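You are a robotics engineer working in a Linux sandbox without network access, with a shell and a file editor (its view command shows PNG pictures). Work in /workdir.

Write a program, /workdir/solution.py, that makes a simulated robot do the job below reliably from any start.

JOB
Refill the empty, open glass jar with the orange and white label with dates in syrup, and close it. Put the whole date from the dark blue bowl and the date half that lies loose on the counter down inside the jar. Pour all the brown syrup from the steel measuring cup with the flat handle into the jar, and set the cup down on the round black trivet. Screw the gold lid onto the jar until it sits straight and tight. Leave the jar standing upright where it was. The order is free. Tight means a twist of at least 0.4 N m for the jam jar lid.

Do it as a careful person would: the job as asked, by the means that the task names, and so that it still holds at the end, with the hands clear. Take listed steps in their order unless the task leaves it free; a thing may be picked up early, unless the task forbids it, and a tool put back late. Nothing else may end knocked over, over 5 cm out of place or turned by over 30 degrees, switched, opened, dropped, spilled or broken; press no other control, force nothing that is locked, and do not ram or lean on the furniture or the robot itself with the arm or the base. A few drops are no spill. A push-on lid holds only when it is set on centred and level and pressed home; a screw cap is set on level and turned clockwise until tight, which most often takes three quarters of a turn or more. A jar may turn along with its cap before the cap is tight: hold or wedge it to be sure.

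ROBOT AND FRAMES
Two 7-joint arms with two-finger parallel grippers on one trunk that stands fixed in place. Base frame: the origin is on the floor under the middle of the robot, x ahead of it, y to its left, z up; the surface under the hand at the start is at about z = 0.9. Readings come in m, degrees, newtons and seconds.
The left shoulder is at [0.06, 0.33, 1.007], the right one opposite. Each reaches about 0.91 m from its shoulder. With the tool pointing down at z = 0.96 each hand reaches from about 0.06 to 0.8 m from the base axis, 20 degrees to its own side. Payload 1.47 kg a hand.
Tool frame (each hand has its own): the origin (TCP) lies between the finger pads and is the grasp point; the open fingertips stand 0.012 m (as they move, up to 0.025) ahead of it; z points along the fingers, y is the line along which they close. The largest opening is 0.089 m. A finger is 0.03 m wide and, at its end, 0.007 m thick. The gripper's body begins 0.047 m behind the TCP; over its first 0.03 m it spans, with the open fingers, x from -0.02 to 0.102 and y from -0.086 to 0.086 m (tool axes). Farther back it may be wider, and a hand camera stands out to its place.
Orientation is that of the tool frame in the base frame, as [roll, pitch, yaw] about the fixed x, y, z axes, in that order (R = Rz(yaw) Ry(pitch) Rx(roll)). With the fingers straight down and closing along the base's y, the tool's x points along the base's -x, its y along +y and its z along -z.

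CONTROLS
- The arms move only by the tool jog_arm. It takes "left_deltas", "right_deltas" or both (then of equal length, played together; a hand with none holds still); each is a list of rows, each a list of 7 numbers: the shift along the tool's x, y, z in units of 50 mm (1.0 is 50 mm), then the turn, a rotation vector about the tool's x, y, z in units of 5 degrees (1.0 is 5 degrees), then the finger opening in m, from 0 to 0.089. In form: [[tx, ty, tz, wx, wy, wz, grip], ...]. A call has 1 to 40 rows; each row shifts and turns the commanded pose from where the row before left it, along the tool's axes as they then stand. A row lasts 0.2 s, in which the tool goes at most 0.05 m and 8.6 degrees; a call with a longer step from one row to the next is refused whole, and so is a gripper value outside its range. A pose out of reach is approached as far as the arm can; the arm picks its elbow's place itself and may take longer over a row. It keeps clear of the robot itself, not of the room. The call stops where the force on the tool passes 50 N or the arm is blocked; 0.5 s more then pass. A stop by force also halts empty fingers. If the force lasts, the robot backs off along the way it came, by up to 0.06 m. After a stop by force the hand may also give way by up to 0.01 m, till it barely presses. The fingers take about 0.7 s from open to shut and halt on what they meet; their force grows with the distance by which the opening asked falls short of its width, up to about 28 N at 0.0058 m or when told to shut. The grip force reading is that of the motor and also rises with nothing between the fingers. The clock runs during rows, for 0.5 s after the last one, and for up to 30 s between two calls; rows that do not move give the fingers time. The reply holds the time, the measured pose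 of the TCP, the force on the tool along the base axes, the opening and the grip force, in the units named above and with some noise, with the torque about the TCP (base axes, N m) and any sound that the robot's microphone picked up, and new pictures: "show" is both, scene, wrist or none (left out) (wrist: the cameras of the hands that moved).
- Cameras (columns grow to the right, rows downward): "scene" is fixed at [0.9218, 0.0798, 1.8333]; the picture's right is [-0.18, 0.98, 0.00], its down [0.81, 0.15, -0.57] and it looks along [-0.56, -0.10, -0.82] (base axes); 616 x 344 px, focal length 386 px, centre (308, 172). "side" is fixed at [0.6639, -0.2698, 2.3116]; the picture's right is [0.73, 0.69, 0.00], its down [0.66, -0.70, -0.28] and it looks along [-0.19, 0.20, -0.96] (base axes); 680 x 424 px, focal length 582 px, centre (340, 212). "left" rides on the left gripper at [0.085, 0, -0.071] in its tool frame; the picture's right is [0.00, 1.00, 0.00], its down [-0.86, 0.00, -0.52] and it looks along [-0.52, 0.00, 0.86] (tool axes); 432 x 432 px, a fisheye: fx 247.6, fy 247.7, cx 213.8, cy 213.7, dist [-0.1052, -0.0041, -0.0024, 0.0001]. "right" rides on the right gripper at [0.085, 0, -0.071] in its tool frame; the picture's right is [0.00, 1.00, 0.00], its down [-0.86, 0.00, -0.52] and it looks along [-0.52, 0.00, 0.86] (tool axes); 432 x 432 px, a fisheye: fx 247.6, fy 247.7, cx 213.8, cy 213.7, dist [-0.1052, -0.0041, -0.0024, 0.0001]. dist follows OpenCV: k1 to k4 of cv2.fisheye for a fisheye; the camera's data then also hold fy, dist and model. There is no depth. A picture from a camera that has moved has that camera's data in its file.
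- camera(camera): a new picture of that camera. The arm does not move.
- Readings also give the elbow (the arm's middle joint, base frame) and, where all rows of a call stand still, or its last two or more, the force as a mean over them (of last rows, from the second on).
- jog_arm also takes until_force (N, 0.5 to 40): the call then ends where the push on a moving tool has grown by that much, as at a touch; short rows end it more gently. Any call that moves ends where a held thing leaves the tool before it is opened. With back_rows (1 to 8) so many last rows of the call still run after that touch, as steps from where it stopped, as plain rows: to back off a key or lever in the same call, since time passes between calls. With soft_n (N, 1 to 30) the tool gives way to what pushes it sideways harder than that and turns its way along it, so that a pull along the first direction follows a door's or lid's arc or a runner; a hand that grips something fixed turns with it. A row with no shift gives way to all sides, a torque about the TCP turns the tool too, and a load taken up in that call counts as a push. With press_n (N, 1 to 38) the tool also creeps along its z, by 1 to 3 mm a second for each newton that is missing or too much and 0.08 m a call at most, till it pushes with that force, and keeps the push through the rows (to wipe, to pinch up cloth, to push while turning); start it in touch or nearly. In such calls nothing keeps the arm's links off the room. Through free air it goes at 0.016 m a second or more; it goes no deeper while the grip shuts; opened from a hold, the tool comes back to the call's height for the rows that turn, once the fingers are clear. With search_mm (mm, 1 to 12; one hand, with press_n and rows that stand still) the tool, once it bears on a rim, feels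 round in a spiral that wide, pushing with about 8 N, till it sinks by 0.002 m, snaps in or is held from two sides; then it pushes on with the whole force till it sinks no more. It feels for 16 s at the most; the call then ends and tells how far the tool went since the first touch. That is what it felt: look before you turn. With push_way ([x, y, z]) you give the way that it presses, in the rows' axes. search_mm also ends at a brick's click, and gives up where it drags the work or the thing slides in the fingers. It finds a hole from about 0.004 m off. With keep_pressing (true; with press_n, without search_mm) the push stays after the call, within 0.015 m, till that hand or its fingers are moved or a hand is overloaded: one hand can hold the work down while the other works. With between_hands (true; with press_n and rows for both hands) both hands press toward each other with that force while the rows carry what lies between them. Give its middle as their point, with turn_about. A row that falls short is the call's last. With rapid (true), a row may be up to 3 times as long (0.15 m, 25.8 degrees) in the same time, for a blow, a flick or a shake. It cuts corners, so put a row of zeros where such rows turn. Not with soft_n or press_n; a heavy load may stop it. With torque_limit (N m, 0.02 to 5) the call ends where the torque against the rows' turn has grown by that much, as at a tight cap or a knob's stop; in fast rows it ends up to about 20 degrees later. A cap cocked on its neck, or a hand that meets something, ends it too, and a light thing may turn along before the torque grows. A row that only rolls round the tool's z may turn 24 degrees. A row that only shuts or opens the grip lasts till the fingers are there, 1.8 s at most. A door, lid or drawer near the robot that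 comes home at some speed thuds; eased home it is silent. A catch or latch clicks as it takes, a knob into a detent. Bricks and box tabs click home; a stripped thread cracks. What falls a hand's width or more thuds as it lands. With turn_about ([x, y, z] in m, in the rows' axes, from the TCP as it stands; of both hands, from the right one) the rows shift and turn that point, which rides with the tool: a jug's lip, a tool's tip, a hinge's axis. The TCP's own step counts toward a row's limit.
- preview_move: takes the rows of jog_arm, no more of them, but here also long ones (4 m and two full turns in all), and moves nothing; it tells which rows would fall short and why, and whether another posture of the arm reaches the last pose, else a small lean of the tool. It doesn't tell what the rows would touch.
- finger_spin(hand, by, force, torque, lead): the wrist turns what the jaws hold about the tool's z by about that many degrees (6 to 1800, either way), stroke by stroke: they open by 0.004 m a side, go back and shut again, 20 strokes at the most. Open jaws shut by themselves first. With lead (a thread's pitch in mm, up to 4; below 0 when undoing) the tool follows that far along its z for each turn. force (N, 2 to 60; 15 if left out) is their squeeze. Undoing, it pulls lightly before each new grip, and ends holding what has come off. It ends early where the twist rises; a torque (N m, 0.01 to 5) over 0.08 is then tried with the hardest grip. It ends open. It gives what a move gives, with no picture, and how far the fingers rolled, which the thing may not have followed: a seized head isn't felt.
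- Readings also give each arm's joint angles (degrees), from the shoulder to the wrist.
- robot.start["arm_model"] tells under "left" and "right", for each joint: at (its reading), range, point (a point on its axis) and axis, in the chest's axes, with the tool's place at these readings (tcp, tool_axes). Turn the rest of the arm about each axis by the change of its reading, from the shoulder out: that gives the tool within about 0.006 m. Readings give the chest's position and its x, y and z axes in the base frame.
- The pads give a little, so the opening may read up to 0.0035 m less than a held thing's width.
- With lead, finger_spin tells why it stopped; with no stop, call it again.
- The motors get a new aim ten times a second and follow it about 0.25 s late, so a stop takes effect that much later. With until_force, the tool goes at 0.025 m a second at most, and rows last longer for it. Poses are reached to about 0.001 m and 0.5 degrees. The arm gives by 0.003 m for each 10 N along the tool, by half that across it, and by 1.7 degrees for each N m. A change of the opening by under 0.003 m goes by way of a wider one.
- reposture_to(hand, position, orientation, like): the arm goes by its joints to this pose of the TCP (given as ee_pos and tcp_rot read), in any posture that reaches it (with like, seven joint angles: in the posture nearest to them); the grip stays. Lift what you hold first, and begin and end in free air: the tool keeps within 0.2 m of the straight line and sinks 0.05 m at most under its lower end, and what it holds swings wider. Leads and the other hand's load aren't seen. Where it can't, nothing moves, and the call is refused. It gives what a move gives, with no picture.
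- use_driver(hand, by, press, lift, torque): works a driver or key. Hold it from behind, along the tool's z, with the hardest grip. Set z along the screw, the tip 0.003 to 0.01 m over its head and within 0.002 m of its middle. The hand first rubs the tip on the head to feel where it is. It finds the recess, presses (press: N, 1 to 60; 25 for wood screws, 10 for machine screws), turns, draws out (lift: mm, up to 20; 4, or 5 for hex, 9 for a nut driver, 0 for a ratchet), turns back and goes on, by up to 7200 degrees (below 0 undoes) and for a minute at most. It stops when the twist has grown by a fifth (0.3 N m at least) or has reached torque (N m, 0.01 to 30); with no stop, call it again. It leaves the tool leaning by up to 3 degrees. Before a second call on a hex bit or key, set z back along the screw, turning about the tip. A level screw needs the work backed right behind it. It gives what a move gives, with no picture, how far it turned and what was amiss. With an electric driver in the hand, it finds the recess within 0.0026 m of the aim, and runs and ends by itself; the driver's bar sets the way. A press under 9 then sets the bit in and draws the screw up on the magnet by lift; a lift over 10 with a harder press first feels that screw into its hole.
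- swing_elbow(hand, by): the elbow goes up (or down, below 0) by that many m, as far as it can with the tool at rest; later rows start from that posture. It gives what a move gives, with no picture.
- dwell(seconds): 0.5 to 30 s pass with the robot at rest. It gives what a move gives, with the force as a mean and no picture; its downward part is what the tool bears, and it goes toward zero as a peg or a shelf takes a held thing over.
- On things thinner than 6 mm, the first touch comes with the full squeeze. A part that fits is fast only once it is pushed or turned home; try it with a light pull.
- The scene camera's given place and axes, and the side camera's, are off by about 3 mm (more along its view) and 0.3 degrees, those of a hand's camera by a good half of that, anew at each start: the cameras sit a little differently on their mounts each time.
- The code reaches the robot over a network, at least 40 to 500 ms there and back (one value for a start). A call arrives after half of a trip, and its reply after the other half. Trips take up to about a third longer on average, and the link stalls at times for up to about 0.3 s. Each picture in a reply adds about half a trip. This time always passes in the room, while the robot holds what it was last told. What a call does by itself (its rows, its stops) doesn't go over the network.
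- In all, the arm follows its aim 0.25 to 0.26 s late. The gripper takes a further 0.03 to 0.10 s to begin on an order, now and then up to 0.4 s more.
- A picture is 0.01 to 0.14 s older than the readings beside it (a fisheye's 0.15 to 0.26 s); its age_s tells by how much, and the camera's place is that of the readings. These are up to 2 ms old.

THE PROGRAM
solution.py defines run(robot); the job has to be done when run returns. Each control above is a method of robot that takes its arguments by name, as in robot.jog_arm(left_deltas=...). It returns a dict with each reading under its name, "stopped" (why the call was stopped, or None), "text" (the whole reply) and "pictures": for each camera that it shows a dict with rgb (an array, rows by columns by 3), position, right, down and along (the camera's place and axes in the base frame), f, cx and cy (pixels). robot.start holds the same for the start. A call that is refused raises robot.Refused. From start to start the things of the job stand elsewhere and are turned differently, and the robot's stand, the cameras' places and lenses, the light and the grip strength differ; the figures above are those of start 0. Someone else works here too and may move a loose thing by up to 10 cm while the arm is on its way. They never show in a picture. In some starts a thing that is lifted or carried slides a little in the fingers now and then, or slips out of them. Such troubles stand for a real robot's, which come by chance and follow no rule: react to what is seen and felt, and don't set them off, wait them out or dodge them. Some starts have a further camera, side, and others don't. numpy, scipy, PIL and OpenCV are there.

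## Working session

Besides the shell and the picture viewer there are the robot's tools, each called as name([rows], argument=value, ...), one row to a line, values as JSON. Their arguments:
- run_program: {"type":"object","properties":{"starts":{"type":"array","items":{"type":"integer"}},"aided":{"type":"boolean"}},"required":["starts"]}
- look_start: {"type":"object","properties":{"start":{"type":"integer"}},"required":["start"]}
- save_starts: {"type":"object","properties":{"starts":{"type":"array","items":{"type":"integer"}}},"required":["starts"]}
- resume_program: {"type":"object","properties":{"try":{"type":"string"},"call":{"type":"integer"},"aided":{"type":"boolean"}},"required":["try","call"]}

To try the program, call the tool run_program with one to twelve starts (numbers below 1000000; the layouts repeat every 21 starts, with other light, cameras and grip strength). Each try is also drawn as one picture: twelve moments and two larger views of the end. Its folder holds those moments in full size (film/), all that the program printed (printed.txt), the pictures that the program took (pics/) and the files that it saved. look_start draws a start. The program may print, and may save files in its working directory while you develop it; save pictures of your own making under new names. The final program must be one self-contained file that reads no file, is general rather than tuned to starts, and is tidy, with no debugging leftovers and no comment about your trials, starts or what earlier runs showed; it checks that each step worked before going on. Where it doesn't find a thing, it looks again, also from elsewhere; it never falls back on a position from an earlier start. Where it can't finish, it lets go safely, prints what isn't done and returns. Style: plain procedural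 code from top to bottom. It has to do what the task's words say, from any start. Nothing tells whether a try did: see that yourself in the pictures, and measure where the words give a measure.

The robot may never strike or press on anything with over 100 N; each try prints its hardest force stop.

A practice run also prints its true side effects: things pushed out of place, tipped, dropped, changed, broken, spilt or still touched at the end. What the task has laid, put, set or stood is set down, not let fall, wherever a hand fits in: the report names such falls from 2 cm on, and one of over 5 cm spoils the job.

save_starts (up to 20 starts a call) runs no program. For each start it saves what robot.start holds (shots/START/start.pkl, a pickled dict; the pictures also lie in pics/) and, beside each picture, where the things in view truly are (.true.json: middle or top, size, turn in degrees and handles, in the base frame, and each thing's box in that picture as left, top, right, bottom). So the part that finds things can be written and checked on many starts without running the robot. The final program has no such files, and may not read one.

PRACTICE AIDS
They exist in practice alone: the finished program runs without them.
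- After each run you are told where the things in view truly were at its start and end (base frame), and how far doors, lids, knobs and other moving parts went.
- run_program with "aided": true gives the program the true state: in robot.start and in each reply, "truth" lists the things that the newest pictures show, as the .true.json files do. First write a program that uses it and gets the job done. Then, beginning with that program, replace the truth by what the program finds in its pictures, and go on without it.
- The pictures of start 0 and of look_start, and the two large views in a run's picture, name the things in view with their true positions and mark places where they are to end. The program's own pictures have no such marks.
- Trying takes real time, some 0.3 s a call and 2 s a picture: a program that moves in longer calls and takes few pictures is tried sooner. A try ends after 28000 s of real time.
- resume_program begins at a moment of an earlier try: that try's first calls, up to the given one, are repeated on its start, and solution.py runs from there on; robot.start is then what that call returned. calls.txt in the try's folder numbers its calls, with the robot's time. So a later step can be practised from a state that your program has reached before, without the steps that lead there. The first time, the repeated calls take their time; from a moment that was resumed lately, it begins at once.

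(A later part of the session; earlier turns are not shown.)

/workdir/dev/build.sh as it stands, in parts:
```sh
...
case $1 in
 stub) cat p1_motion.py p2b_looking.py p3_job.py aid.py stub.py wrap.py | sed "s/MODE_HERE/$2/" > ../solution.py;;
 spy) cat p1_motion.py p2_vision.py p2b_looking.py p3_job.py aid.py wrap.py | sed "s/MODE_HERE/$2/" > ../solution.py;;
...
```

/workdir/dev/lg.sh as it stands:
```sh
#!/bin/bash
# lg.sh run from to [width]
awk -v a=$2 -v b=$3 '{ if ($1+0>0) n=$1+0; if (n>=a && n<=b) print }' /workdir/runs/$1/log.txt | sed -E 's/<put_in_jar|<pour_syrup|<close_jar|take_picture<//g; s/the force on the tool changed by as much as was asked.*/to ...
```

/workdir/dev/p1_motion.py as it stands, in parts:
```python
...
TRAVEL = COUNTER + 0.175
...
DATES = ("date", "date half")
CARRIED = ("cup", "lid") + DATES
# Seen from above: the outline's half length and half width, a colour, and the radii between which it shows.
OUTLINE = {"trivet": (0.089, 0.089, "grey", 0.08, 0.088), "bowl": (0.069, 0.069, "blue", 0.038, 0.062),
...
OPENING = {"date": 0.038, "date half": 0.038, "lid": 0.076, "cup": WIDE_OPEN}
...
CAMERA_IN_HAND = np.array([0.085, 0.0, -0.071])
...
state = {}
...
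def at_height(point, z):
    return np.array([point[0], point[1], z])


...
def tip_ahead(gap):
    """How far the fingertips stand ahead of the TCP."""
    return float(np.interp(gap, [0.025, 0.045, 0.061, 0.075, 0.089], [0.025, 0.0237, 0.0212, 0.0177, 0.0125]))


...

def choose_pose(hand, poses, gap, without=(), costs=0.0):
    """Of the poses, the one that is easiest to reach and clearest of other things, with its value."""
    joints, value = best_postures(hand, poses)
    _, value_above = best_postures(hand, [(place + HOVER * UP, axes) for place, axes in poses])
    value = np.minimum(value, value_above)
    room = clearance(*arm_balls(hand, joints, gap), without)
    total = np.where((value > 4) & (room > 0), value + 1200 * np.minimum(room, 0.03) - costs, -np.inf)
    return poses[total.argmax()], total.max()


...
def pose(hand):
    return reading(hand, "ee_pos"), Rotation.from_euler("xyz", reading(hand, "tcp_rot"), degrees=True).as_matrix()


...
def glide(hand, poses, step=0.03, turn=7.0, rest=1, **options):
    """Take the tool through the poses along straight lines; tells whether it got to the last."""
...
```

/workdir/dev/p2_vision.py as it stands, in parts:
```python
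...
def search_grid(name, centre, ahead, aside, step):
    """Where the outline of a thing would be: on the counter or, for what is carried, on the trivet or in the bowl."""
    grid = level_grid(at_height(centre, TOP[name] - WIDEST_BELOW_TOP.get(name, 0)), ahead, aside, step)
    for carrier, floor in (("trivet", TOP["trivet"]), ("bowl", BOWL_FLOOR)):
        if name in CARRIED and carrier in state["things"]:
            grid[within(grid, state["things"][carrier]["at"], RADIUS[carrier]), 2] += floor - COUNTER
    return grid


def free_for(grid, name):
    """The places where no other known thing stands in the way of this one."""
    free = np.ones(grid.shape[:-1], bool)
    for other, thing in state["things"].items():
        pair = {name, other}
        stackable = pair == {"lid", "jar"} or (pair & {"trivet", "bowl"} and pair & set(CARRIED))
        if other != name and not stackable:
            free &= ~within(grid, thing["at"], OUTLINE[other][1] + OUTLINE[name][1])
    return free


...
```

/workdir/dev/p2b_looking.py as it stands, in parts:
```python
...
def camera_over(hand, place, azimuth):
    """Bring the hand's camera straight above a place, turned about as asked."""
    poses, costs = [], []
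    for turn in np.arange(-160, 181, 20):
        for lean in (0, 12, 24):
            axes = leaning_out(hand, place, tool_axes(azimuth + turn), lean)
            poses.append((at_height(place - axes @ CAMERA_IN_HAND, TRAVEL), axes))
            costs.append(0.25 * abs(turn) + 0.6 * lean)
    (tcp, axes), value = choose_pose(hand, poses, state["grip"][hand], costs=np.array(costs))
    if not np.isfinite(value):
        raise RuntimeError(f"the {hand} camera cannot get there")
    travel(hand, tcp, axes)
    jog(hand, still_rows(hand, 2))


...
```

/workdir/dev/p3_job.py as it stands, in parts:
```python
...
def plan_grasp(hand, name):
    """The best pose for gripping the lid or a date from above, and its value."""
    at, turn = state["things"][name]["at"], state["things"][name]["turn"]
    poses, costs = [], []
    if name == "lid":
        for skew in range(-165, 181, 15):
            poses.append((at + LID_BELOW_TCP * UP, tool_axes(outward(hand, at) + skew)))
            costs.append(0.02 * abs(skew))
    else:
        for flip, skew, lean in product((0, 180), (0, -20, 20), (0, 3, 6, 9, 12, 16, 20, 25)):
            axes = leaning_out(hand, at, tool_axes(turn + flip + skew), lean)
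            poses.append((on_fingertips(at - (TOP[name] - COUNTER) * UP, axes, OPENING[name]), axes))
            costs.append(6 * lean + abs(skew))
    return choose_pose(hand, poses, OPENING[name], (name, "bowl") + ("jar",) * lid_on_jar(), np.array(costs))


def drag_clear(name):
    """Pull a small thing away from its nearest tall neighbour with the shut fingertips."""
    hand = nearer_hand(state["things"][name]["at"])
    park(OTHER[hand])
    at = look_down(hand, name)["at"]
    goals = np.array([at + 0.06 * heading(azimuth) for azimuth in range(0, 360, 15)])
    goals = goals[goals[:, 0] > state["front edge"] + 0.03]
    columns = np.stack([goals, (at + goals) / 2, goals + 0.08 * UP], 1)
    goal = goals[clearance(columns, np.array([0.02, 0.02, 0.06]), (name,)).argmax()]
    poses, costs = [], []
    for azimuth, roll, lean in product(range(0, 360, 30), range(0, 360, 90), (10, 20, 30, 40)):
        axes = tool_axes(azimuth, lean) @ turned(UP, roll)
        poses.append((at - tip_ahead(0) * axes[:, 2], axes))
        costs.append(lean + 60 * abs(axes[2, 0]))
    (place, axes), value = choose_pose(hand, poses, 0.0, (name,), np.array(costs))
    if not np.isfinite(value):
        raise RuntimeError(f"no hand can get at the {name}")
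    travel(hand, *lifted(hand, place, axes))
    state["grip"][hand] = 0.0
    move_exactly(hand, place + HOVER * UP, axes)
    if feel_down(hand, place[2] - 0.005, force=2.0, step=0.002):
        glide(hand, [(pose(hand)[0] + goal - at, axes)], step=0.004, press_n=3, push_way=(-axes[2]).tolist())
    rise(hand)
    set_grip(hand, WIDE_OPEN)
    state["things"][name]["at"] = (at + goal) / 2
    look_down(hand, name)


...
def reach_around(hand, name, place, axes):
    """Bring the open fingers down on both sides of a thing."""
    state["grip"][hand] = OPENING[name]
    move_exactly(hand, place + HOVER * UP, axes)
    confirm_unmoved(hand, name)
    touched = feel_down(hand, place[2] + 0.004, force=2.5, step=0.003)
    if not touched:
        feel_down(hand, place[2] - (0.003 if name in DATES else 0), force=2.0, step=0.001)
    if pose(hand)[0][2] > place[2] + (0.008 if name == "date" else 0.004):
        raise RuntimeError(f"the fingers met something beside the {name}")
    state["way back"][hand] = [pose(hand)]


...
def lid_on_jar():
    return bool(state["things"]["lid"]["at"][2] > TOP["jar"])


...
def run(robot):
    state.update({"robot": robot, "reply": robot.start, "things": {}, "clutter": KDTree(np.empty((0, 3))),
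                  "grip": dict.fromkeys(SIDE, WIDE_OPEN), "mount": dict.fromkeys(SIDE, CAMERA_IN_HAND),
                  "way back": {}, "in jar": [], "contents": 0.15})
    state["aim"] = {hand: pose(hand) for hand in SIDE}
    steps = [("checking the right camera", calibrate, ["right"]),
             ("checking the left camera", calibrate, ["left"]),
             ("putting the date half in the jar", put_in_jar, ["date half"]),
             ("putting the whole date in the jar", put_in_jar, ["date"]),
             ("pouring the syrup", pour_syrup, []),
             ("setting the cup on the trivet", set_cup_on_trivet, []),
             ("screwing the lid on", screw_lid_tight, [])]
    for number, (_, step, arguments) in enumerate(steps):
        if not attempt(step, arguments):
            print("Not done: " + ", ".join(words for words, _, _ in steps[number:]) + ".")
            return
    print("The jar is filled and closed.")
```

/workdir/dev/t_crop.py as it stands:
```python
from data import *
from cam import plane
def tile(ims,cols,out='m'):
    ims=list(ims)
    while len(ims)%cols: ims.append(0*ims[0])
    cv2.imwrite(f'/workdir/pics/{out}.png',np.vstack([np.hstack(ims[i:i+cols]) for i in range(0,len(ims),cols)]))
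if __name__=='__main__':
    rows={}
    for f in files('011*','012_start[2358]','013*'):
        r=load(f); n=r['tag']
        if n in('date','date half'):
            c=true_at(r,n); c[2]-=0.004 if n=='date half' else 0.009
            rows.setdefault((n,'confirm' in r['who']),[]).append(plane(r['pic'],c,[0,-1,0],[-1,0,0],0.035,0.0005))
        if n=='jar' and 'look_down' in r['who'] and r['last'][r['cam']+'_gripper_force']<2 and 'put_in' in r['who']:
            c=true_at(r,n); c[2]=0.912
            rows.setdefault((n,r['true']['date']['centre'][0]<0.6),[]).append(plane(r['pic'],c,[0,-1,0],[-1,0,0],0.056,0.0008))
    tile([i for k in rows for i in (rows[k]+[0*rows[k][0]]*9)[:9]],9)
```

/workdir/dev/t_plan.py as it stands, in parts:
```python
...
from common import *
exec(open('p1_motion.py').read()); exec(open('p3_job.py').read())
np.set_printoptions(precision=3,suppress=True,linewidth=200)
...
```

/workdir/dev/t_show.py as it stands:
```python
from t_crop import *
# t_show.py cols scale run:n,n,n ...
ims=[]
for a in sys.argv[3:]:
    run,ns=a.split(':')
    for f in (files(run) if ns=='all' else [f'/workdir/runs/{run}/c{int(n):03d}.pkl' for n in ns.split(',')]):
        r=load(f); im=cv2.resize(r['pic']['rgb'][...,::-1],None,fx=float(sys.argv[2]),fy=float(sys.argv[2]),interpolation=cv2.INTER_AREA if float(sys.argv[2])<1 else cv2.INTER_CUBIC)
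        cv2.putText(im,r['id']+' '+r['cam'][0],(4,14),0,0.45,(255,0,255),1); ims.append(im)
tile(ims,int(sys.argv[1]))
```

```bash
cd /workdir/dev; cat ../runs/023_start13/printed.txt; grep -E '^   >|^      #' ../runs/023_start13/log.txt | head -50 | tail -32; cat ../runs/023_start14/printed.txt; grep -n -E 'lid' ../runs/023_start14/log.txt | grep -E '>|#' | tail -22 | cut -c1-120
```

```text
dropped ('put_in_jar', 'date half')
At 88 s: the date half slipped out.
At 204 s: no hand can get at the date half.
At 317 s: no hand can get at the date half.
At 429 s: no hand can get at the date half.
At 542 s: no hand can get at the date half.
Not done: putting the date half in the jar, putting the whole date in the jar, pouring the syrup, setting the cup on the trivet, screwing the lid on.
   > near date half [0.459 0.285 0.911] 30 0.65 [0. 1. 0.]
   > near date half [0.461 0.286 0.911] 45 0.59 [2. 2. 0.]
      # date half [0.425, -0.13, 0.906] 34.0 0
   > any trivet [0.37  0.132 0.918] 0 0.69 [ 1. -1.  0.]
   > any bowl [ 0.692 -0.058  0.938] 0 0.69 [-1.  0.  0.]
   > any cup [ 0.394 -0.282  0.952] 322 0.51 [ 0.8 -1.4  0. ]
   > any lid [ 0.342 -0.098  0.914] 0 0.63 [2. 2. 0.]
   > any jar [ 0.466 -0.156  1.003] 0 0.28 [0. 1. 0.]
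   > any date [ 0.692 -0.058  0.925] 85 1.04 [-1.  0.  0.]
   > any date half [ 0.428 -0.124  0.911] 20 0.4 [3. 6. 0.]
   > near date half [ 0.426 -0.13   0.911] 30 0.64 [1. 0. 0.]
   > near date half [ 0.425 -0.13   0.911] 30 0.61 [0. 1. 0.]
   > near date half [ 0.426 -0.13   0.911] 45 0.73 [1. 1. 0.]
   > near date half [ 0.425 -0.13   0.911] 30 0.67 [0. 1. 0.]
   > near date half [ 0.425 -0.131  0.911] 45 0.61 [ 0. -0.  0.]
   > near date half [ 0.425 -0.131  0.911] 45 0.7 [ 0. -0.  0.]
   > near date half [ 0.425 -0.131  0.911] 45 0.71 [ 0. -0.  0.]
   > near date half [ 0.425  -0.1311  0.911 ] 45 0.64 [0.  0.9 0. ]
   > near date half [ 0.425  -0.1311  0.911 ] 45 0.66 [0.  0.9 0. ]
   > any trivet [0.37  0.132 0.918] 0 0.69 [ 1. -1.  0.]
   > any bowl [ 0.692 -0.058  0.938] 0 0.69 [-1.  0.  0.]
   > any cup [ 0.394 -0.284  0.952] 322 0.48 [ 0.8 -3.4  0. ]
   > any lid [ 0.342 -0.1    0.914] 0 0.63 [2. 0. 0.]
   > any jar [ 0.466 -0.156  1.003] 0 0.28 [0. 1. 0.]
   > any date [ 0.692 -0.058  0.925] 88 1.03 [-1.  0.  0.]
   > any date half [ 0.426 -0.128  0.911] 28 0.41 [1. 4. 0.]
   > near date half [ 0.425 -0.131  0.911] 45 0.67 [0. 1. 0.]
   > near date half [ 0.425 -0.131  0.911] 45 0.61 [0. 1. 0.]
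   > near date half [ 0.425 -0.131  0.911] 45 0.67 [0. 1. 0.]
   > near date half [ 0.425 -0.131  0.911] 45 0.66 [0. 1. 0.]
   > near date half [ 0.425 -0.132  0.911] 45 0.6 [ 1. -0.  0.]
   > near date half [ 0.424 -0.132  0.911] 45 0.69 [ 0. -0.  0.]
dropped ('put_in_jar', 'date half')
At 92 s: the date half slipped out.
dropped ('put_in_jar', 'date')
At 212 s: the date slipped out.
dropped ('set_lid_on', None)
At 410 s: the lid is not in the fingers.
At 459 s: the fingers met something beside the lid.
At 509 s: the fingers met something beside the lid.
At 558 s: the fingers met something beside the lid.
At 605 s: the fingers met something beside the lid.
Not done: screwing the lid on.
38:   > near lid [ 0.3906 -0.1504  0.914 ] 0 0.86 [ 0.6 -0.4  0. ]
42:   > near lid [ 0.3878 -0.149   0.914 ] 0 0.86 [-2.2  1.   0. ]
47:   > near lid [ 0.3895 -0.1507  0.914 ] 0 0.82 [-0.5 -0.7  0. ]
51:   > near lid [ 0.389  -0.1488  0.914 ] 0 0.83 [-1.   1.2  0. ]
102:   > any lid [ 0.39  -0.15   0.914] 0 0.74 [0. 0. 0.]
180:      # lid [0.377, -0.158, 0.907] -92.0 0
197:   > any lid [ 0.376 -0.158  0.914] 0 0.73 [-1.  0.  0.]
289:   > near lid [ 0.3756 -0.1575  0.914 ] 0 0.83 [-1.4  0.5  0. ]
294:   > near lid [ 0.3761 -0.1591  0.914 ] 0 0.69 [-0.9 -1.1  0. ]
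312:      # lid [0.458, 0.033, 0.907] -63.0 0
332:   > any lid [0.456 0.034 0.914] 0 0.76 [-2.  1.  0.]
338:   > near lid [0.4574 0.0333 0.914 ] 0 0.84 [-0.6  0.3  0. ]
343:   > near lid [0.4576 0.0315 0.914 ] 0 0.68 [-0.4 -1.5  0. ]
373:   > any lid [0.456 0.034 0.914] 0 0.75 [-2.  1.  0.]
379:   > near lid [0.4574 0.033  0.914 ] 0 0.83 [-0.6  0.   0. ]
384:   > near lid [0.4573 0.0318 0.914 ] 0 0.69 [-0.7 -1.2  0. ]
414:   > any lid [0.456 0.034 0.914] 0 0.76 [-2.  1.  0.]
420:   > near lid [0.4571 0.0333 0.914 ] 0 0.84 [-0.9  0.3  0. ]
425:   > near lid [0.4575 0.0316 0.914 ] 0 0.68 [-0.5 -1.4  0. ]
455:   > any lid [0.456 0.034 0.914] 0 0.76 [-2.  1.  0.]
461:   > near lid [0.4574 0.0331 0.914 ] 0 0.84 [-0.6  0.1  0. ]
466:   > near lid [0.4576 0.0317 0.914 ] 0 0.68 [-0.4 -1.3  0. ]
```

```bash
cd /workdir/dev; ./lg.sh 023_start14 328 350 190; ./lg.sh 023_start14 292 300 190;  ./lg.sh 023_start13 76 112 190
```

```text
328 swing<travel<go_to_small_thing l t551.3 p[0.4575 0.0331 1.0748] r[179.8 0.1 -66.8] F[0 -0 0] T[-0.01 0.00 0.06] g0.0888 0.0 q[31 4 6 95 -0 82 -30]  
329 move<move_exactly l t553.1 p[0.4581 0.0325 0.9568] r[179.8 0.0 -66.7] F[1 -1 1] T[0.00 0.01 0.04] g0.0761 0.1 q[30 6 6 112 -1 63 -30]  
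330 move<move_exactly l t554.3 p[0.4576 0.0332 0.9573] r[179.8 0.0 -66.7] F[-0 0 0] T[-0.03 0.02 0.03] g0.0761 0.0 q[30 6 6 112 -1 63 -30]  
331 camera left confirm_unmoved<reach_around<go_to_small_thing 
   > near lid [0.4575 0.0316 0.914 ] 0 0.68 [-0.5 -1.4  0. ]
332 feel_down<reach_around l t557.6 p[0.4567 0.0347 0.9273] r[179.9 0.0 -66.7] F[-0 1 0] T[0.03 0.01 0.01] g0.0761 0.1 q[30 7 6 115 -1 58 -30] stopped in row 12 (left hand): touch
333 set_grip<let_go<free_hands r t558.8 p[0.3303 -0.4998 1.2372] r[180.0 9.9 -89.9] F[-0 0 0] T[-0.01 -0.02 0.01] g0.0888 0.0 q[-38 -16 -1 87 8 115 54]  
334 set_grip<let_go<free_hands r t560.0 p[0.3303 -0.4998 1.2372] r[180.0 9.9 -89.9] F[0 0 1] T[0.00 0.02 0.03] g0.0888 0.1 q[-38 -16 -1 87 8 115 54]  
335 set_grip<let_go<free_hands l t561.5 p[0.4567 0.0346 0.9274] r[179.8 0.0 -66.7] F[0 0 1] T[0.00 -0.01 0.01] g0.0886 0.1 q[30 7 6 115 -1 58 -30]  
336 rise<rise l t563.7 p[0.4565 0.0346 1.0746] r[179.9 0.0 -66.7] F[1 -0 0] T[-0.02 0.04 -0.03] g0.0886 0.2 q[30 3 7 96 -0 81 -30]  
337 set_grip<let_go<free_hands l t564.9 p[0.4565 0.0346 1.0744] r[179.8 0.0 -66.7] F[-0 -0 0] T[0.02 0.02 0.00] g0.0886 0.1 q[30 3 7 96 -0 81 -30]  
338 swing<travel<park l t567.5 p[0.3299 0.5000 1.2375] r[179.9 9.8 89.9] F[-0 -1 -0] T[-0.01 -0.01 -0.02] g0.0886 0.0 q[-38 -16 -1 87 8 115 54]  
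339 swing<travel<overview l t569.3 p[0.4399 0.2898 1.2101] r[-179.9 -23.8 0.0] F[0 0 0] T[-0.04 0.01 -0.01] g0.0886 0.1 q[8 -33 0 115 -3 74 8]  
340 overview<survey l t570.1 p[0.4401 0.2901 1.2104] r[179.9 -23.9 0.1] F[-0 -1 -0] T[0.03 0.02 0.03] g0.0886 0.1 q[8 -33 0 115 -3 74 8]  
341 camera left overview<survey 
342 swing<travel<overview l t572.2 p[0.2600 0.0194 1.2098] r[-179.9 -9.8 0.1] F[-1 0 0] T[0.00 0.01 0.00] g0.0886 0.0 q[60 -19 2 97 -8 97 61]  
343 overview<survey l t573.0 p[0.2604 0.0198 1.2098] r[-179.9 -9.8 0.1] F[-1 0 -0] T[0.02 0.03 0.00] g0.0886 0.0 q[60 -19 2 97 -8 97 61]  
344 camera left overview<survey 
345 swing<travel<overview l t574.9 p[0.2698 0.2401 1.2102] r[180.0 -9.8 0.1] F[-0 -1 1] T[-0.01 0.02 0.00] g0.0886 0.1 q[27 -46 1 116 -4 102 26]  
346 overview<survey l t575.7 p[0.2700 0.2397 1.2103] r[-179.9 -9.8 0.1] F[-1 -0 -0] T[0.00 0.01 0.00] g0.0886 0.1 q[27 -46 1 115 -4 102 26]  
347 camera left overview<survey 
348 swing<travel<park l t578.1 p[0.3304 0.5003 1.2374] r[-180.0 10.3 90.1] F[-0 1 -0] T[-0.02 -0.01 -0.01] g0.0886 0.1 q[-38 -16 -1 87 9 115 55]  
349 swing<travel<overview r t579.8 p[0.4394 -0.2900 1.2105] r[179.9 -23.8 0.2] F[0 -0 -0] T[-0.03 0.03 -0.01] g0.0888 0.1 q[7 -33 0 115 -3 74 8]  
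350 overview<survey r t580.6 p[0.4401 -0.2902 1.2103] r[-179.9 -23.8 0.0] F[1 1 0] T[-0.03 -0.01 0.01] g0.0888 0.0 q[7 -33 0 115 -3 74 8]  
292 camera_over<look_down<go_to_small_thing l t499.8 p[0.4229 0.1124 1.0753] r[-179.9 0.1 -66.7] F[-0 0 -0] T[0.01 -0.01 -0.01] g0.0891 0.1 q[28 -11 3 111 0 80 -36]  
293 camera left look_down<go_to_small_thing<set_lid_on 
   > near lid [0.4574 0.033  0.914 ] 0 0.83 [-0.6  0.   0. ]
294 swing<travel<go_to_small_thing l t502.0 p[0.4578 0.0339 1.0753] r[-179.9 0.0 -66.7] F[-0 0 -1] T[-0.03 -0.02 0.02] g0.0891 0.1 q[31 3 6 95 -0 81 -30]  
295 move<move_exactly l t504.6 p[0.4586 0.0332 0.9580] r[-179.9 0.1 -66.7] F[0 0 1] T[0.00 -0.01 -0.02] g0.076 0.1 q[30 6 7 112 -1 63 -29]  
296 move<move_exactly l t505.8 p[0.4572 0.0334 0.9573] r[-179.9 0.0 -66.7] F[-0 -0 0] T[0.00 0.00 -0.02] g0.076 0.1 q[30 6 7 112 -1 62 -29]  
297 camera left confirm_unmoved<reach_around<go_to_small_thing 
   > near lid [0.4573 0.0318 0.914 ] 0 0.69 [-0.7 -1.2  0. ]
298 feel_down<reach_around l t508.8 p[0.4565 0.0329 0.9296] r[-179.9 0.1 -66.7] F[-1 0 0] T[0.01 -0.01 -0.01] g0.076 0.1 q[30 7 7 115 -1 58 -29] stopped in row 11 (left hand): touch
299 set_grip<let_go<free_hands r t510.0 p[0.3303 -0.4996 1.2370] r[-179.9 10.2 -89.8] F[-1 -1 -0] T[0.01 -0.04 -0.02] g0.0888 0.1 q[-38 -16 -1 87 8 115 54]  
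300 set_grip<let_go<free_hands r t511.2 p[0.3303 -0.4996 1.2370] r[-179.9 10.2 -89.8] F[-1 -0 0] T[0.03 -0.05 -0.01] g0.0888 0.0 q[-38 -16 -1 87 8 115 54]  
76 camera right overview<survey 
   > any trivet [0.37  0.132 0.918] 0 0.69 [ 1. -1.  0.]
   > any bowl [ 0.692 -0.058  0.938] 0 0.69 [-1.  0.  0.]
   > any cup [ 0.394 -0.282  0.952] 322 0.51 [ 0.8 -1.4  0. ]
   > any lid [ 0.342 -0.098  0.914] 0 0.63 [2. 2. 0.]
   > any jar [ 0.466 -0.156  1.003] 0 0.28 [0. 1. 0.]
   > any date [ 0.692 -0.058  0.925] 85 1.04 [-1.  0.  0.]
   > any date half [ 0.428 -0.124  0.911] 20 0.4 [3. 6. 0.]
77 swing<travel<camera_over r t129.4 p[0.3542 -0.1654 1.0745] r[-180.0 0.0 29.4] F[0 -1 -0] T[0.00 0.00 -0.01] g0.089 0.1 q[30 -28 -1 125 -0 82 0]  
78 camera_over<look_down<drag_clear r t130.4 p[0.3542 -0.1657 1.0748] r[-180.0 -0.2 29.3] F[-0 -0 -1] T[0.03 0.01 0.00] g0.089 0.1 q[30 -28 -1 125 -0 82 0]  
79 camera right look_down<drag_clear<hand_for 
   > near date half [ 0.426 -0.13   0.911] 30 0.64 [1. 0. 0.]
80 swing<travel<drag_clear r t132.6 p[0.4203 -0.1186 1.0751] r[150.1 0.1 29.9] F[-0 -0 0] T[-0.01 -0.02 -0.03] g0.089 0.0 q[44 -8 2 111 -28 87 20]  
81 move<move_exactly r t134.3 p[0.4189 -0.1201 0.9679] r[149.9 0.2 29.8] F[-1 1 -0] T[-0.02 -0.03 0.01] g0.0003 22.9 q[43 -5 2 125 -30 72 28]  
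82 move<move_exactly r t135.6 p[0.4205 -0.1187 0.9672] r[149.9 0.2 29.8] F[-0 -1 -1] T[0.00 -0.02 0.02] g0.0003 22.6 q[43 -4 2 125 -30 72 28]  
83 feel_down<drag_clear r t140.2 p[0.4193 -0.1175 0.9334] r[149.9 0.2 29.8] F[-0 0 1] T[-0.02 -0.02 0.03] g0.0003 22.5 q[42 -2 2 128 -32 67 31] stopped in row 20 (right hand): touch
84 drag_clear<hand_for r t144.2 p[0.3891 -0.0666 0.9235] r[150.2 -0.1 30.3] F[1 -2 4] T[-0.06 -0.01 -0.01] g0.0003 22.8 q[46 2 6 124 -30 69 37]  
85 rise<rise r t146.5 p[0.3893 -0.0674 1.0751] r[150.4 -0.1 30.3] F[0 0 1] T[-0.01 0.01 0.01] g0.0003 23.2 q[46 -5 8 107 -26 90 26]  
86 set_grip<drag_clear<hand_for r t148.3 p[0.3892 -0.0672 1.0752] r[150.3 -0.1 30.3] F[-0 0 -0] T[-0.01 0.02 -0.01] g0.0889 0.1 q[46 -5 8 107 -26 90 26]  
87 swing<travel<camera_over r t149.7 p[0.3391 -0.1498 1.0752] r[180.0 -0.1 32.9] F[-1 0 0] T[0.00 0.00 -0.01] g0.0889 0.1 q[33 -28 0 126 0 82 -0]  
88 camera_over<look_down<drag_clear r t150.7 p[0.3392 -0.1499 1.0755] r[180.0 0.0 32.9] F[-1 0 -0] T[0.01 0.04 0.02] g0.0889 0.0 q[33 -28 -0 126 0 82 -0]  
89 camera right look_down<drag_clear<hand_for 
   > near date half [ 0.425 -0.13   0.911] 30 0.61 [0. 1. 0.]
90 swing<travel<camera_over r t152.0 p[0.3501 -0.1709 1.0754] r[-180.0 0.0 28.7] F[0 1 -0] T[-0.01 0.01 -0.02] g0.0889 0.1 q[28 -29 0 126 0 83 -0]  
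91 camera_over<look_down<drag_clear r t153.0 p[0.3500 -0.1706 1.0754] r[179.9 0.0 28.7] F[0 1 -1] T[-0.01 0.00 0.00] g0.0889 0.0 q[28 -29 1 126 0 83 -0]  
92 camera right look_down<drag_clear<hand_for 
   > near date half [ 0.426 -0.13   0.911] 45 0.73 [1. 1. 0.]
93 swing<travel<camera_over r t154.5 p[0.3515 -0.1708 1.0753] r[179.9 0.0 28.7] F[0 -0 -1] T[-0.04 -0.01 0.00] g0.0889 0.1 q[28 -28 0 126 0 82 -0]  
94 camera_over<look_down<drag_clear r t155.5 p[0.3514 -0.1707 1.0753] r[179.9 0.0 28.7] F[1 -0 0] T[0.03 0.03 0.02] g0.0889 0.0 q[28 -28 0 126 0 82 -0]  
95 camera right look_down<drag_clear<hand_for 
   > near date half [ 0.425 -0.13   0.911] 30 0.67 [0. 1. 0.]
96 swing<travel<drag_clear r t157.8 p[0.4185 -0.1189 1.0756] r[150.3 0.1 30.1] F[0 0 1] T[0.02 -0.01 -0.01] g0.0889 0.0 q[44 -8 3 112 -28 87 20]  
97 move<move_exactly r t159.6 p[0.4192 -0.1172 0.9681] r[150.2 0.2 30.0] F[0 0 0] T[0.01 -0.02 0.01] g0.0001 22.7 q[42 -5 3 125 -30 72 28]  
98 move<move_exactly r t160.8 p[0.4198 -0.1193 0.9683] r[150.2 0.2 30.0] F[-0 0 0] T[0.03 0.00 0.00] g0.0001 22.8 q[42 -5 3 125 -30 71 28]  
99 move<move_exactly r t162.0 p[0.4180 -0.1191 0.9673] r[150.2 0.2 30.0] F[-0 -0 0] T[0.00 -0.05 -0.01] g0.0001 23.1 q[42 -5 3 125 -30 71 28]  
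100 feel_down<drag_clear r t166.6 p[0.4167 -0.1185 0.9338] r[150.2 0.1 30.0] F[1 0 1] T[0.01 -0.04 0.02] g0.0001 23.0 q[42 -3 3 128 -31 67 31] stopped in row 20 (right hand): touch
101 drag_clear<hand_for r t170.4 p[0.3868 -0.0673 0.9232] r[149.7 -0.2 30.1] F[0 -3 4] T[-0.10 0.00 0.01] g0.0001 23.5 q[46 2 7 124 -30 69 38]  
102 rise<rise r t172.6 p[0.3886 -0.0668 1.0741] r[149.9 -0.2 30.1] F[-0 -0 0] T[0.03 -0.03 -0.01] g0.0001 22.5 q[45 -4 9 107 -27 90 27]  
103 set_grip<drag_clear<hand_for r t174.4 p[0.3885 -0.0668 1.0744] r[149.9 -0.3 30.1] F[0 0 0] T[-0.01 0.00 -0.02] g0.0887 0.1 q[45 -4 9 107 -27 90 27]  
104 swing<travel<camera_over r t175.9 p[0.3387 -0.1501 1.0746] r[-180.0 0.2 33.0] F[-0 -0 -0] T[0.03 -0.01 0.03] g0.0887 0.0 q[33 -28 -0 126 -0 83 -0]  
105 camera_over<look_down<drag_clear r t176.9 p[0.3388 -0.1501 1.0749] r[-180.0 0.3 33.0] F[0 -0 0] T[0.02 -0.02 0.00] g0.0887 0.1 q[33 -28 -0 126 -0 83 0]  
106 camera right look_down<drag_clear<hand_for 
   > near date half [ 0.425 -0.131  0.911] 45 0.61 [ 0. -0.  0.]
107 swing<travel<camera_over r t178.2 p[0.3502 -0.1719 1.0747] r[-180.0 0.3 28.8] F[0 0 -0] T[0.02 -0.01 0.01] g0.0887 0.1 q[28 -29 1 126 0 83 -0]  
108 camera_over<look_down<drag_clear r t179.2 p[0.3501 -0.1716 1.0747] r[179.9 0.3 28.8] F[0 0 -0] T[0.00 -0.01 -0.02] g0.0887 0.1 q[28 -29 1 126 0 83 -0]  
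109 camera right look_down<drag_clear<hand_for 
   > near date half [ 0.425 -0.131  0.911] 45 0.7 [ 0. -0.  0.]
110 swing<travel<camera_over r t180.7 p[0.3501 -0.1716 1.0747] r[179.9 0.3 28.8] F[0 0 0] T[-0.01 -0.01 0.01] g0.0887 0.0 q[28 -29 1 126 0 83 -0]  
111 camera_over<look_down<drag_clear r t181.7 p[0.3501 -0.1716 1.0747] r[179.9 0.3 28.8] F[1 -1 -0] T[-0.03 0.03 0.00] g0.0887 0.2 q[28 -29 1 126 0 83 -0]  
112 camera right look_down<drag_clear<hand_for 
   > near date half [ 0.425 -0.131  0.911] 45 0.71 [ 0. -0.  0.]
```

```bash
cd /workdir/dev; ls ../runs/023_start14/*.lid
```

```text
../runs/023_start14/c023.lid
../runs/023_start14/c026.lid
../runs/023_start14/c030.lid
../runs/023_start14/c033.lid
../runs/023_start14/c218.lid
../runs/023_start14/c222.lid
../runs/023_start14/c259.lid
../runs/023_start14/c263.lid
../runs/023_start14/c293.lid
../runs/023_start14/c297.lid
../runs/023_start14/c327.lid
../runs/023_start14/c331.lid
../runs/023_start14/c361.lid
../runs/023_start14/c365.lid
```

```bash
cd /workdir/dev; grep '      #' ../runs/023_start14/log.txt; grep -E 'feel_down<reach_around' ../runs/023_start14/log.txt | cut -c1-330 | tail -5; python3 t_show.py 3 1 023_start14:327,331 023_start13:79
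```

```text
      # date [0.743, -0.108, 0.916] -90.0 0
      # jar [0.526, 0.0, 0.951] -64.0 0
      # date half [0.336, -0.061, 0.906] 107.0 0
      # cup [0.378, -0.334, 0.926] -148.0 0
      # trivet [0.516, 0.212, 0.909] 172.0 0
      # lid [0.39, -0.15, 0.907] -90.0 0
      # bowl [0.743, -0.108, 0.919] -90.0 0
      # date half [0.454, -0.023, 0.905] -141.0 177
      # date half [0.454, 0.051, 1.053] -41.0 176
      # date half [0.479, 0.031, 1.028] -41.0 176
      # date half [0.518, -0.009, 0.909] -44.0 177
      # date [0.432, -0.145, 0.91] 59.0 138
      # lid [0.377, -0.158, 0.907] -92.0 0
      # date [0.456, 0.049, 1.059] 147.0 138
      # date [0.482, 0.029, 1.035] 147.0 138
      # date [0.537, 0.005, 0.914] 112.0 138
      # date half [0.519, -0.007, 0.909] -43.0 177
      # cup [0.591, -0.093, 1.051] -88.0 0
      # cup [0.563, -0.073, 1.051] -88.0 0
      # cup [0.471, 0.202, 1.054] -178.0 0
      # cup [0.471, 0.203, 0.944] -178.0 0
      # lid [0.458, 0.033, 0.907] -63.0 0
224 feel_down<reach_around l t397.6 p[0.3750 -0.1573 0.9210] r[179.9 0.0 -57.0] F[0 0 -1] T[-0.01 0.01 0.02] g0.0756 0.1 q[55 23 3 94 -1 63 1]  
264 feel_down<reach_around l t459.2 p[0.4569 0.0327 0.9325] r[-179.8 0.0 -66.7] F[0 -0 -1] T[0.01 0.00 0.02] g0.0759 0.1 q[30 7 7 115 -1 58 -29] stopped in row 10 (left hand): the force on the tool changed by as much as was asked; the commanded pose now lies on the row's line, as far along as the tool got 
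298 feel_down<reach_around l t508.8 p[0.4565 0.0329 0.9296] r[-179.9 0.1 -66.7] F[-1 0 0] T[0.01 -0.01 -0.01] g0.076 0.1 q[30 7 7 115 -1 58 -29] stopped in row 11 (left hand): the force on the tool changed by as much as was asked; the commanded pose now lies on the row's line, as far along as the tool got 
332 feel_down<reach_around l t557.6 p[0.4567 0.0347 0.9273] r[179.9 0.0 -66.7] F[-0 1 0] T[0.03 0.01 0.01] g0.0761 0.1 q[30 7 6 115 -1 58 -30] stopped in row 12 (left hand): the force on the tool changed by as much as was asked; the commanded pose now lies on the row's line, as far along as the tool got 
366 feel_down<reach_around l t605.1 p[0.4568 0.0323 0.9282] r[-180.0 0.0 -66.9] F[-0 -0 0] T[-0.04 -0.06 0.01] g0.0759 0.0 q[31 7 6 115 -1 58 -29] stopped in row 12 (left hand): the force on the tool changed by as much as was asked; the commanded pose now lies on the row's line, as far along as the tool got 
```

View /workdir/pics/m.png

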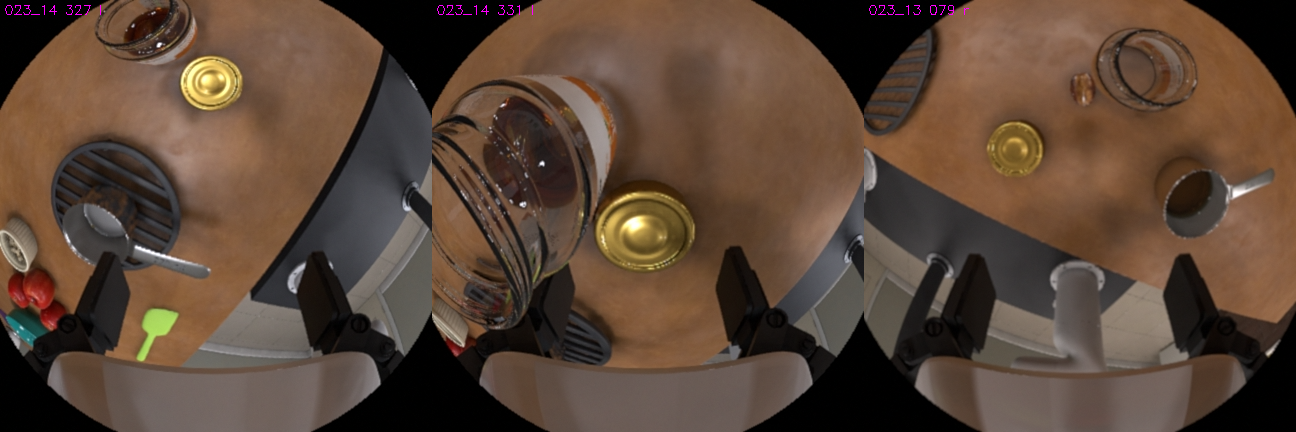

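```bash
cd /workdir/dev; cat t_vis2.py t_surv.py t_plan2.py common.py; ls ../runs/015_start2101 | grep -c pkl; grep -c overview ../runs/01[2-9]*/log.txt | grep -v ':0' | wc -l
```

```text
from data import *
import time
exec(open('p1_motion.py').read()); exec(open('p2_vision.py').read())
def ld(f):
    r=load(f); r['pic']['tones']=tones(r['pic']['rgb']); r['pic']['position']=r['p']+r['R']@CAMERA_IN_HAND; return r
def table(S):
    for k in sorted(S):
        a=np.array([x[:-1] for x in S[k]],float); ids=[x[-1] for x in S[k]]
        print(f'{k[0]:9s} {k[1]:7s} {len(a):3d} true',np.percentile(a[:,0],[0,10,50]).round(2),ids[a[:,0].argmin()],'false',np.percentile(a[:,1],[50,90,100]).round(2),ids[a[:,1].argmax()],a[a[:,1].argmax(),2:].round(2),'wrong',(a[:,1]>a[:,0]).sum())
MID={'date':0.009,'date half':0.002}
if __name__=='__main__':
  S={}; t0=time.time()
  if sys.argv[1]=='near':
    for f in files(*sys.argv[2:]):
        r=ld(f); n=r['tag']
        if not n or (n=='jar' and (true_at(r,'lid')[2]>1.0 and true_at(r,'lid')[2]<1.02 or r['true']['jar']['tilt']>5)): continue
        c=true_at(r,n); c[2]-=MID.get(n,0); G=level_grid(c,0.12+RADIUS[n],0.12+RADIUS[n],0.001); s,t=likeness(r['pic'],G,n); s=np.nan_to_num(s); d=np.linalg.norm(G-c,axis=2); fs=np.where(d>0.02,s,0)
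        S.setdefault((n,'down' if 'look_down' in r['who'] else r['who'].split('<')[2][:7]),[]).append((s[d<0.006].max(),fs.max(),*(G-c).reshape(-1,3)[fs.argmax()][:2],r['id']))
  else:
    for run in sorted({f.split('/')[-2] for f in files(*sys.argv[2:])}):
        rs=[r for r in map(ld,files(run)) if 'survey' in r['who']]
        for i in range(0,min(len(rs),12),4):
            for n in ('jar','date','date half'):
                c=true_at(rs[i+3],n); c[2]-=MID.get(n,0)
                if 'date' in n and apart(c,true_at(rs[i+3],'jar'))<0.036: continue
                G=level_grid(np.array([0.52,0,c[2]]),0.38,0.62,0.002); s=agreed_likeness([r['pic'] for r in rs[i:i+4]],G,n)
                if n=='jar':
                    d=np.linalg.norm(G-c,axis=2); P=[r['pic'] for r in rs[i:i+4]]
                    for m in ('cup','trivet','bowl'): s[np.linalg.norm((G-true_at(rs[i+3],m))[...,:2],axis=2)<RADIUS[m]+0.03]=0
                    for rad,z in ((0.035,0.903),(0.035,0.978)):
                        OUTLINE['f']=(rad,rad,'brown',0,0.036); s2=np.sqrt(s*agreed_likeness(P,G+[0,0,z-c[2]],'f')); del OUTLINE['f']; fs=np.where(d>0.02,s2,0)
                        S.setdefault((n,str(z)),[]).append((s2[d<0.008].max(),fs.max(),*G.reshape(-1,3)[fs.argmax()][:2],rs[i]['id']))
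                for m in list(OUTLINE)[:list(OUTLINE).index(n)]:
                    if (n,m) not in(('cup','trivet'),('date','bowl'),('date','trivet'),('date half','trivet')): s[np.linalg.norm((G-true_at(rs[i+3],m))[...,:2],axis=2)<RADIUS[m]+0.005]=0
                d=np.linalg.norm(G-c,axis=2); fs=np.where(d>0.02,s,0)
                if n=='cup':
                    P=[r['pic'] for r in rs[i:i+4]]; a,v=find_handle(P,G.reshape(-1,3)[np.where(d<0.008,s,0).argmax()]); S.setdefault(('handle',''),[]).append((v,find_handle(P,G.reshape(-1,3)[fs.argmax()])[1],(a-rs[i+3]['true']['cup']['yaw']+180)%360-180,rs[i]['id']))
                S.setdefault((n,''),[]).append((s[d<0.008].max(),fs.max(),*G.reshape(-1,3)[fs.argmax()][:2],rs[i]['id']))
  table(S); print(time.time()-t0)
from t_vis2 import *
S={}; import t_vis2 as V
for run in sorted({f.split('/')[-2] for f in files(*sys.argv[1:])}):
    rs=[r for r in map(ld,files(run)) if 'survey' in r['who'] or 'overview' in r['who']]; k=4 if int(run[:3])<15 else 6
    for i in range(0,min(len(rs),3*k),k):
        state['things']={}; t0=time.time(); r=rs[i+k-1]
        for n in ('trivet','bowl','cup','lid','jar','date','date half'):
            c=true_at(r,n); P=[r["pic"] for r in rs[i:i+k]]; LEAST_LIKENESS[n]=-1; F=[find_anywhere(P,n)]; _ff=free_for; V.free_for=lambda g,m:_ff(g,m)&~within(g,c,0.03); F.append(find_anywhere(P,n)); V.free_for=_ff
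            if n=='bowl': c=true_at(rs[0],n)
            ok=[f for f in F if apart(f['at'],c)<0.012]; bad=[f for f in F if apart(f['at'],c)>=0.012]
            state['things'][n]=dict(at=c,turn=0)
            if 'date' in n and apart(c,true_at(r,'jar'))<0.036: del state['things'][n]; continue
            S.setdefault((n,str(k)),[]).append((ok[0]['likeness'] if ok else 0,bad[0]['likeness'],*bad[0]['at'][:2],r['id']))
print(time.time()-t0); table(S)
from t_plan import *
for s in (list(map(int,sys.argv[1:])) or starts()):
    th=setup(s); t0=time.time(); h='right'; cup=th['cup']; o=''
    for n in ('date half','date'):
        hh=hand_for(n); (p,R),v=plan_pinch(hh,n,(th[n]['turn'],th[n]['turn']+180),DATE_GAP); o+=f" {hh[0]}{np.degrees(np.arccos(min(1,-R[2,2]))):.0f}/{v:.0f}"
        del th[n]
    try:
        lean,skew,turn,q=plan_pour(h); state['cup in hand']=(RIM_IN_HAND,lean); state['handle']=180-skew
        place, axes = tool_for_cup(cup["at"], cup["turn"] + 180+skew); above = (at_height(place, TRAVEL + 0.005), axes)
        az=camera_side(axes)+turn; e0=ease(h,q[None])[0]; q=q[None]; e=99; far=0; room=9; j3=0
        for p,R in carry_poses(above,pour_pose(az,0),turn)+[pour_pose(az,t) for t in list(range(0,115,5))+list(range(110,-1,-5))]:
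            q,m=follow(h,q,p,R); e=min(e,ease(h,q)[0]); c,r=arm_balls(h,q,0.08); far=max(far,(c[0,:,0]+r).max()); room=min(room,clearance(c,r,('cup',))[0]); j3=max(j3,abs(q[0,2]))
        state['aim']={h:(p,R)}; state['reply']={'right_joint angles':q[0]}
        t2,rim=plan_set_down(h); th['cup']=dict(at=rim,turn=az+t2+180-skew)
        H,a,tq=plan_closing()
        print(s,o,f"| e0 {e0:.0f} lean {lean} skew {skew} turn {turn} way {(az+180)%360-180:.0f} e {e:.0f} far {far:.2f} room {room:.3f} j3 {j3:.0f} | t2 {t2} off {apart(rim,th['trivet']['at']):.3f} | {H} {a} {tq[6]:.0f}  {time.time()-t0:.1f}s")
    except RuntimeError as x: print(s,x)
import json,glob,pickle,numpy as np
def starts(): return sorted(int(x.split('/')[-1]) for x in glob.glob('/workdir/shots/*'))
def truth(s):
    T={}
    for f in glob.glob(f'/workdir/shots/{s}/pics/*.true.json'):
        for t in json.load(open(f))['things']:
            if 'size' in t or t['name'] not in T: T[t['name']]=t
    return T
def start(s): return pickle.load(open(f'/workdir/shots/{s}/start.pkl','rb'))
6
14
```

```bash
cd /workdir/dev; mkdir -p old/v4; cp p*.py old/v4/; python3 - <<'E'
import re
def sub(f,a,b):
    s=open(f).read(); assert s.count(a)==1,(f,a,s.count(a)); open(f,'w').write(s.replace(a,b))
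sub('p1_motion.py','CARRIED = ("cup", "lid") + DATES\n','MAY_CARRY = {"trivet": ("cup", "lid") + DATES, "bowl": ("date",), "jar": ("lid",)}\n')
sub('p2_vision.py','''"""Where the outline of a thing would be: on the counter or, for what is carried, on the trivet or in the bowl."""''','''"""Where the outline of a thing would be: on the counter, on the trivet or in the bowl."""''')
sub('p2_vision.py','if name in CARRIED and carrier in state["things"]:','if name in MAY_CARRY[carrier] and carrier in state["things"]:')
sub('p2_vision.py','''        pair = {name, other}
        stackable = pair == {"lid", "jar"} or (pair & {"trivet", "bowl"} and pair & set(CARRIED))
''','''        stackable = name in MAY_CARRY.get(other, ()) or other in MAY_CARRY.get(name, ())
''')
sub('p1_motion.py','def choose_pose(hand, poses, gap, without=(), costs=0.0):','def choose_pose(hand, poses, gap, without=(), costs=0.0, margin=0.0):')
sub('p1_motion.py','(value > 4) & (room > 0), value','(value > 4) & (room > margin), value')
sub('p3_job.py','''    return choose_pose(hand, poses, OPENING[name], (name, "bowl") + ("jar",) * lid_on_jar(), np.array(costs))
''','''    without = (name, "bowl") if name == "date" else (name,) + ("jar",) * lid_on_jar()
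    return choose_pose(hand, poses, OPENING[name], without, np.array(costs), state["margin"][name])
''')
sub('p3_job.py','''        poses.append((at - tip_ahead(0) * axes[:, 2], axes))
''','''        low_edge = np.array([0.015, 0.007, tip_ahead(0)]) * -np.sign(axes[2].round(3))
        poses.append((at - axes @ low_edge, axes))
''')
sub('p3_job.py','''        glide(hand, [(pose(hand)[0] + goal - at, axes)], step=0.004, press_n=3, push_way=(-axes[2]).tolist())
''','''        touch = state["aim"][hand][0]
        glide(hand, [(touch, axes)] * 5 + [(touch + goal - at, axes)], step=0.003,
              press_n=3, push_way=(-axes[2]).tolist())
''')
sub('p3_job.py','''        raise RuntimeError(f"the fingers met something beside the {name}")
''','''        state["margin"][name] += 0.005
        raise RuntimeError(f"the hand met something beside the {name}")
''')
sub('p3_job.py','''                  "way back": {}, "in jar": [], "contents": 0.15})''','''                  "margin": dict.fromkeys(OPENING, 0.005), "way back": {}, "in jar": [], "contents": 0.15})''')
sub('p2b_looking.py','''    """Bring the hand's camera straight above a place, turned about as asked."""''','''    """Bring the camera straight above a place, turned about as asked, and keep a load off the counter's edge."""''')
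sub('p2b_looking.py','''            poses.append((at_height(place - axes @ CAMERA_IN_HAND, TRAVEL), axes))
            costs.append(0.25 * abs(turn) + 0.6 * lean)
''','''            tcp = at_height(place - axes @ CAMERA_IN_HAND, TRAVEL)
            near_edge = max(0, state["front edge"] + 0.2 - tcp[0]) * (hand in state["way back"])
            poses.append((tcp, axes))
            costs.append(0.25 * abs(turn) + 0.6 * lean + 400 * near_edge)
''')
E
cat t_plan.py | head -30
```

```text
import types,time,sys
from common import *
exec(open('p1_motion.py').read()); exec(open('p3_job.py').read())
np.set_printoptions(precision=3,suppress=True,linewidth=200)
NAMES={'date':'date','date half':'date half','jam jar lid':'lid','measuring cup':'cup','orange marmalade jar':'jar','trivet':'trivet'}
def setup(s):
    state['robot']=types.SimpleNamespace(start=start(s)); T=truth(s); th={}
    for k,n in NAMES.items():
        c=np.array(T[k]['centre'])
        if n=='cup': c=c-0.0435*heading(T[k]['yaw'])
        th[n]=dict(at=at_height(c,TOP[n]),turn=T[k]['yaw'])
    th['bowl']=dict(at=at_height(th['date']['at'],TOP['bowl']),turn=0)
    state['things']=th; return th
if __name__=='__main__':
  for s in starts():
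    th=setup(s); o=f'{s:2d}'; t0=time.time()
    for n in ('date half','date'):
        try:
            h,(p,R)=plan_pinch(n,SIDE,[th[n]['turn'],th[n]['turn']+180],0.927,0.042)
            j,v=best_postures(h,[(p,R)]); o+=f" | {h[0]} az{camera_side(R):5.0f} lean{np.degrees(np.arccos(-R[2,2])):3.0f} e{v[0]:3.0f} c{clearance(*arm_balls(h,j,0.042),(n,'bowl'))[0]:.3f}"
        except RuntimeError as e: o+=' | '+str(e)
    th['cup']=dict(at=at_height(th['trivet']['at'],0.97),turn=outward('right',th['trivet']['at'])+180)
    jar=th['jar']['at']; print(o,jar[:2],'%.1f'%(time.time()-t0))
    for h in SIDE:
        az=np.arange(-180,180,15); poses=[(at_height(jar,0.945)-0.005*tool_axes(a,76)[:,2],tool_axes(a,76)) for a in az]
        j,v=best_postures(h,poses); j2,v2=best_postures(h,[(at_height(p,TRAVEL),R) for p,R in poses])
        c,r=arm_balls(h,j,0.089); room=clearance(c,r,('jar','lid','date','date half'))
        js,vs=best_postures(OTHER[h],[(at_height(jar,1.05),tool_axes(a)) for a in az])
        print('    hold',h,' '.join(f"{a}:{min(x,y):.0f}/{1000*m:.0f}/{w:.0f},{k[6]:.0f}" for a,x,y,m,w,k in zip(az,v,v2,room,vs,js) if min(x,y)>3 and m>0.005 and w>0))
```

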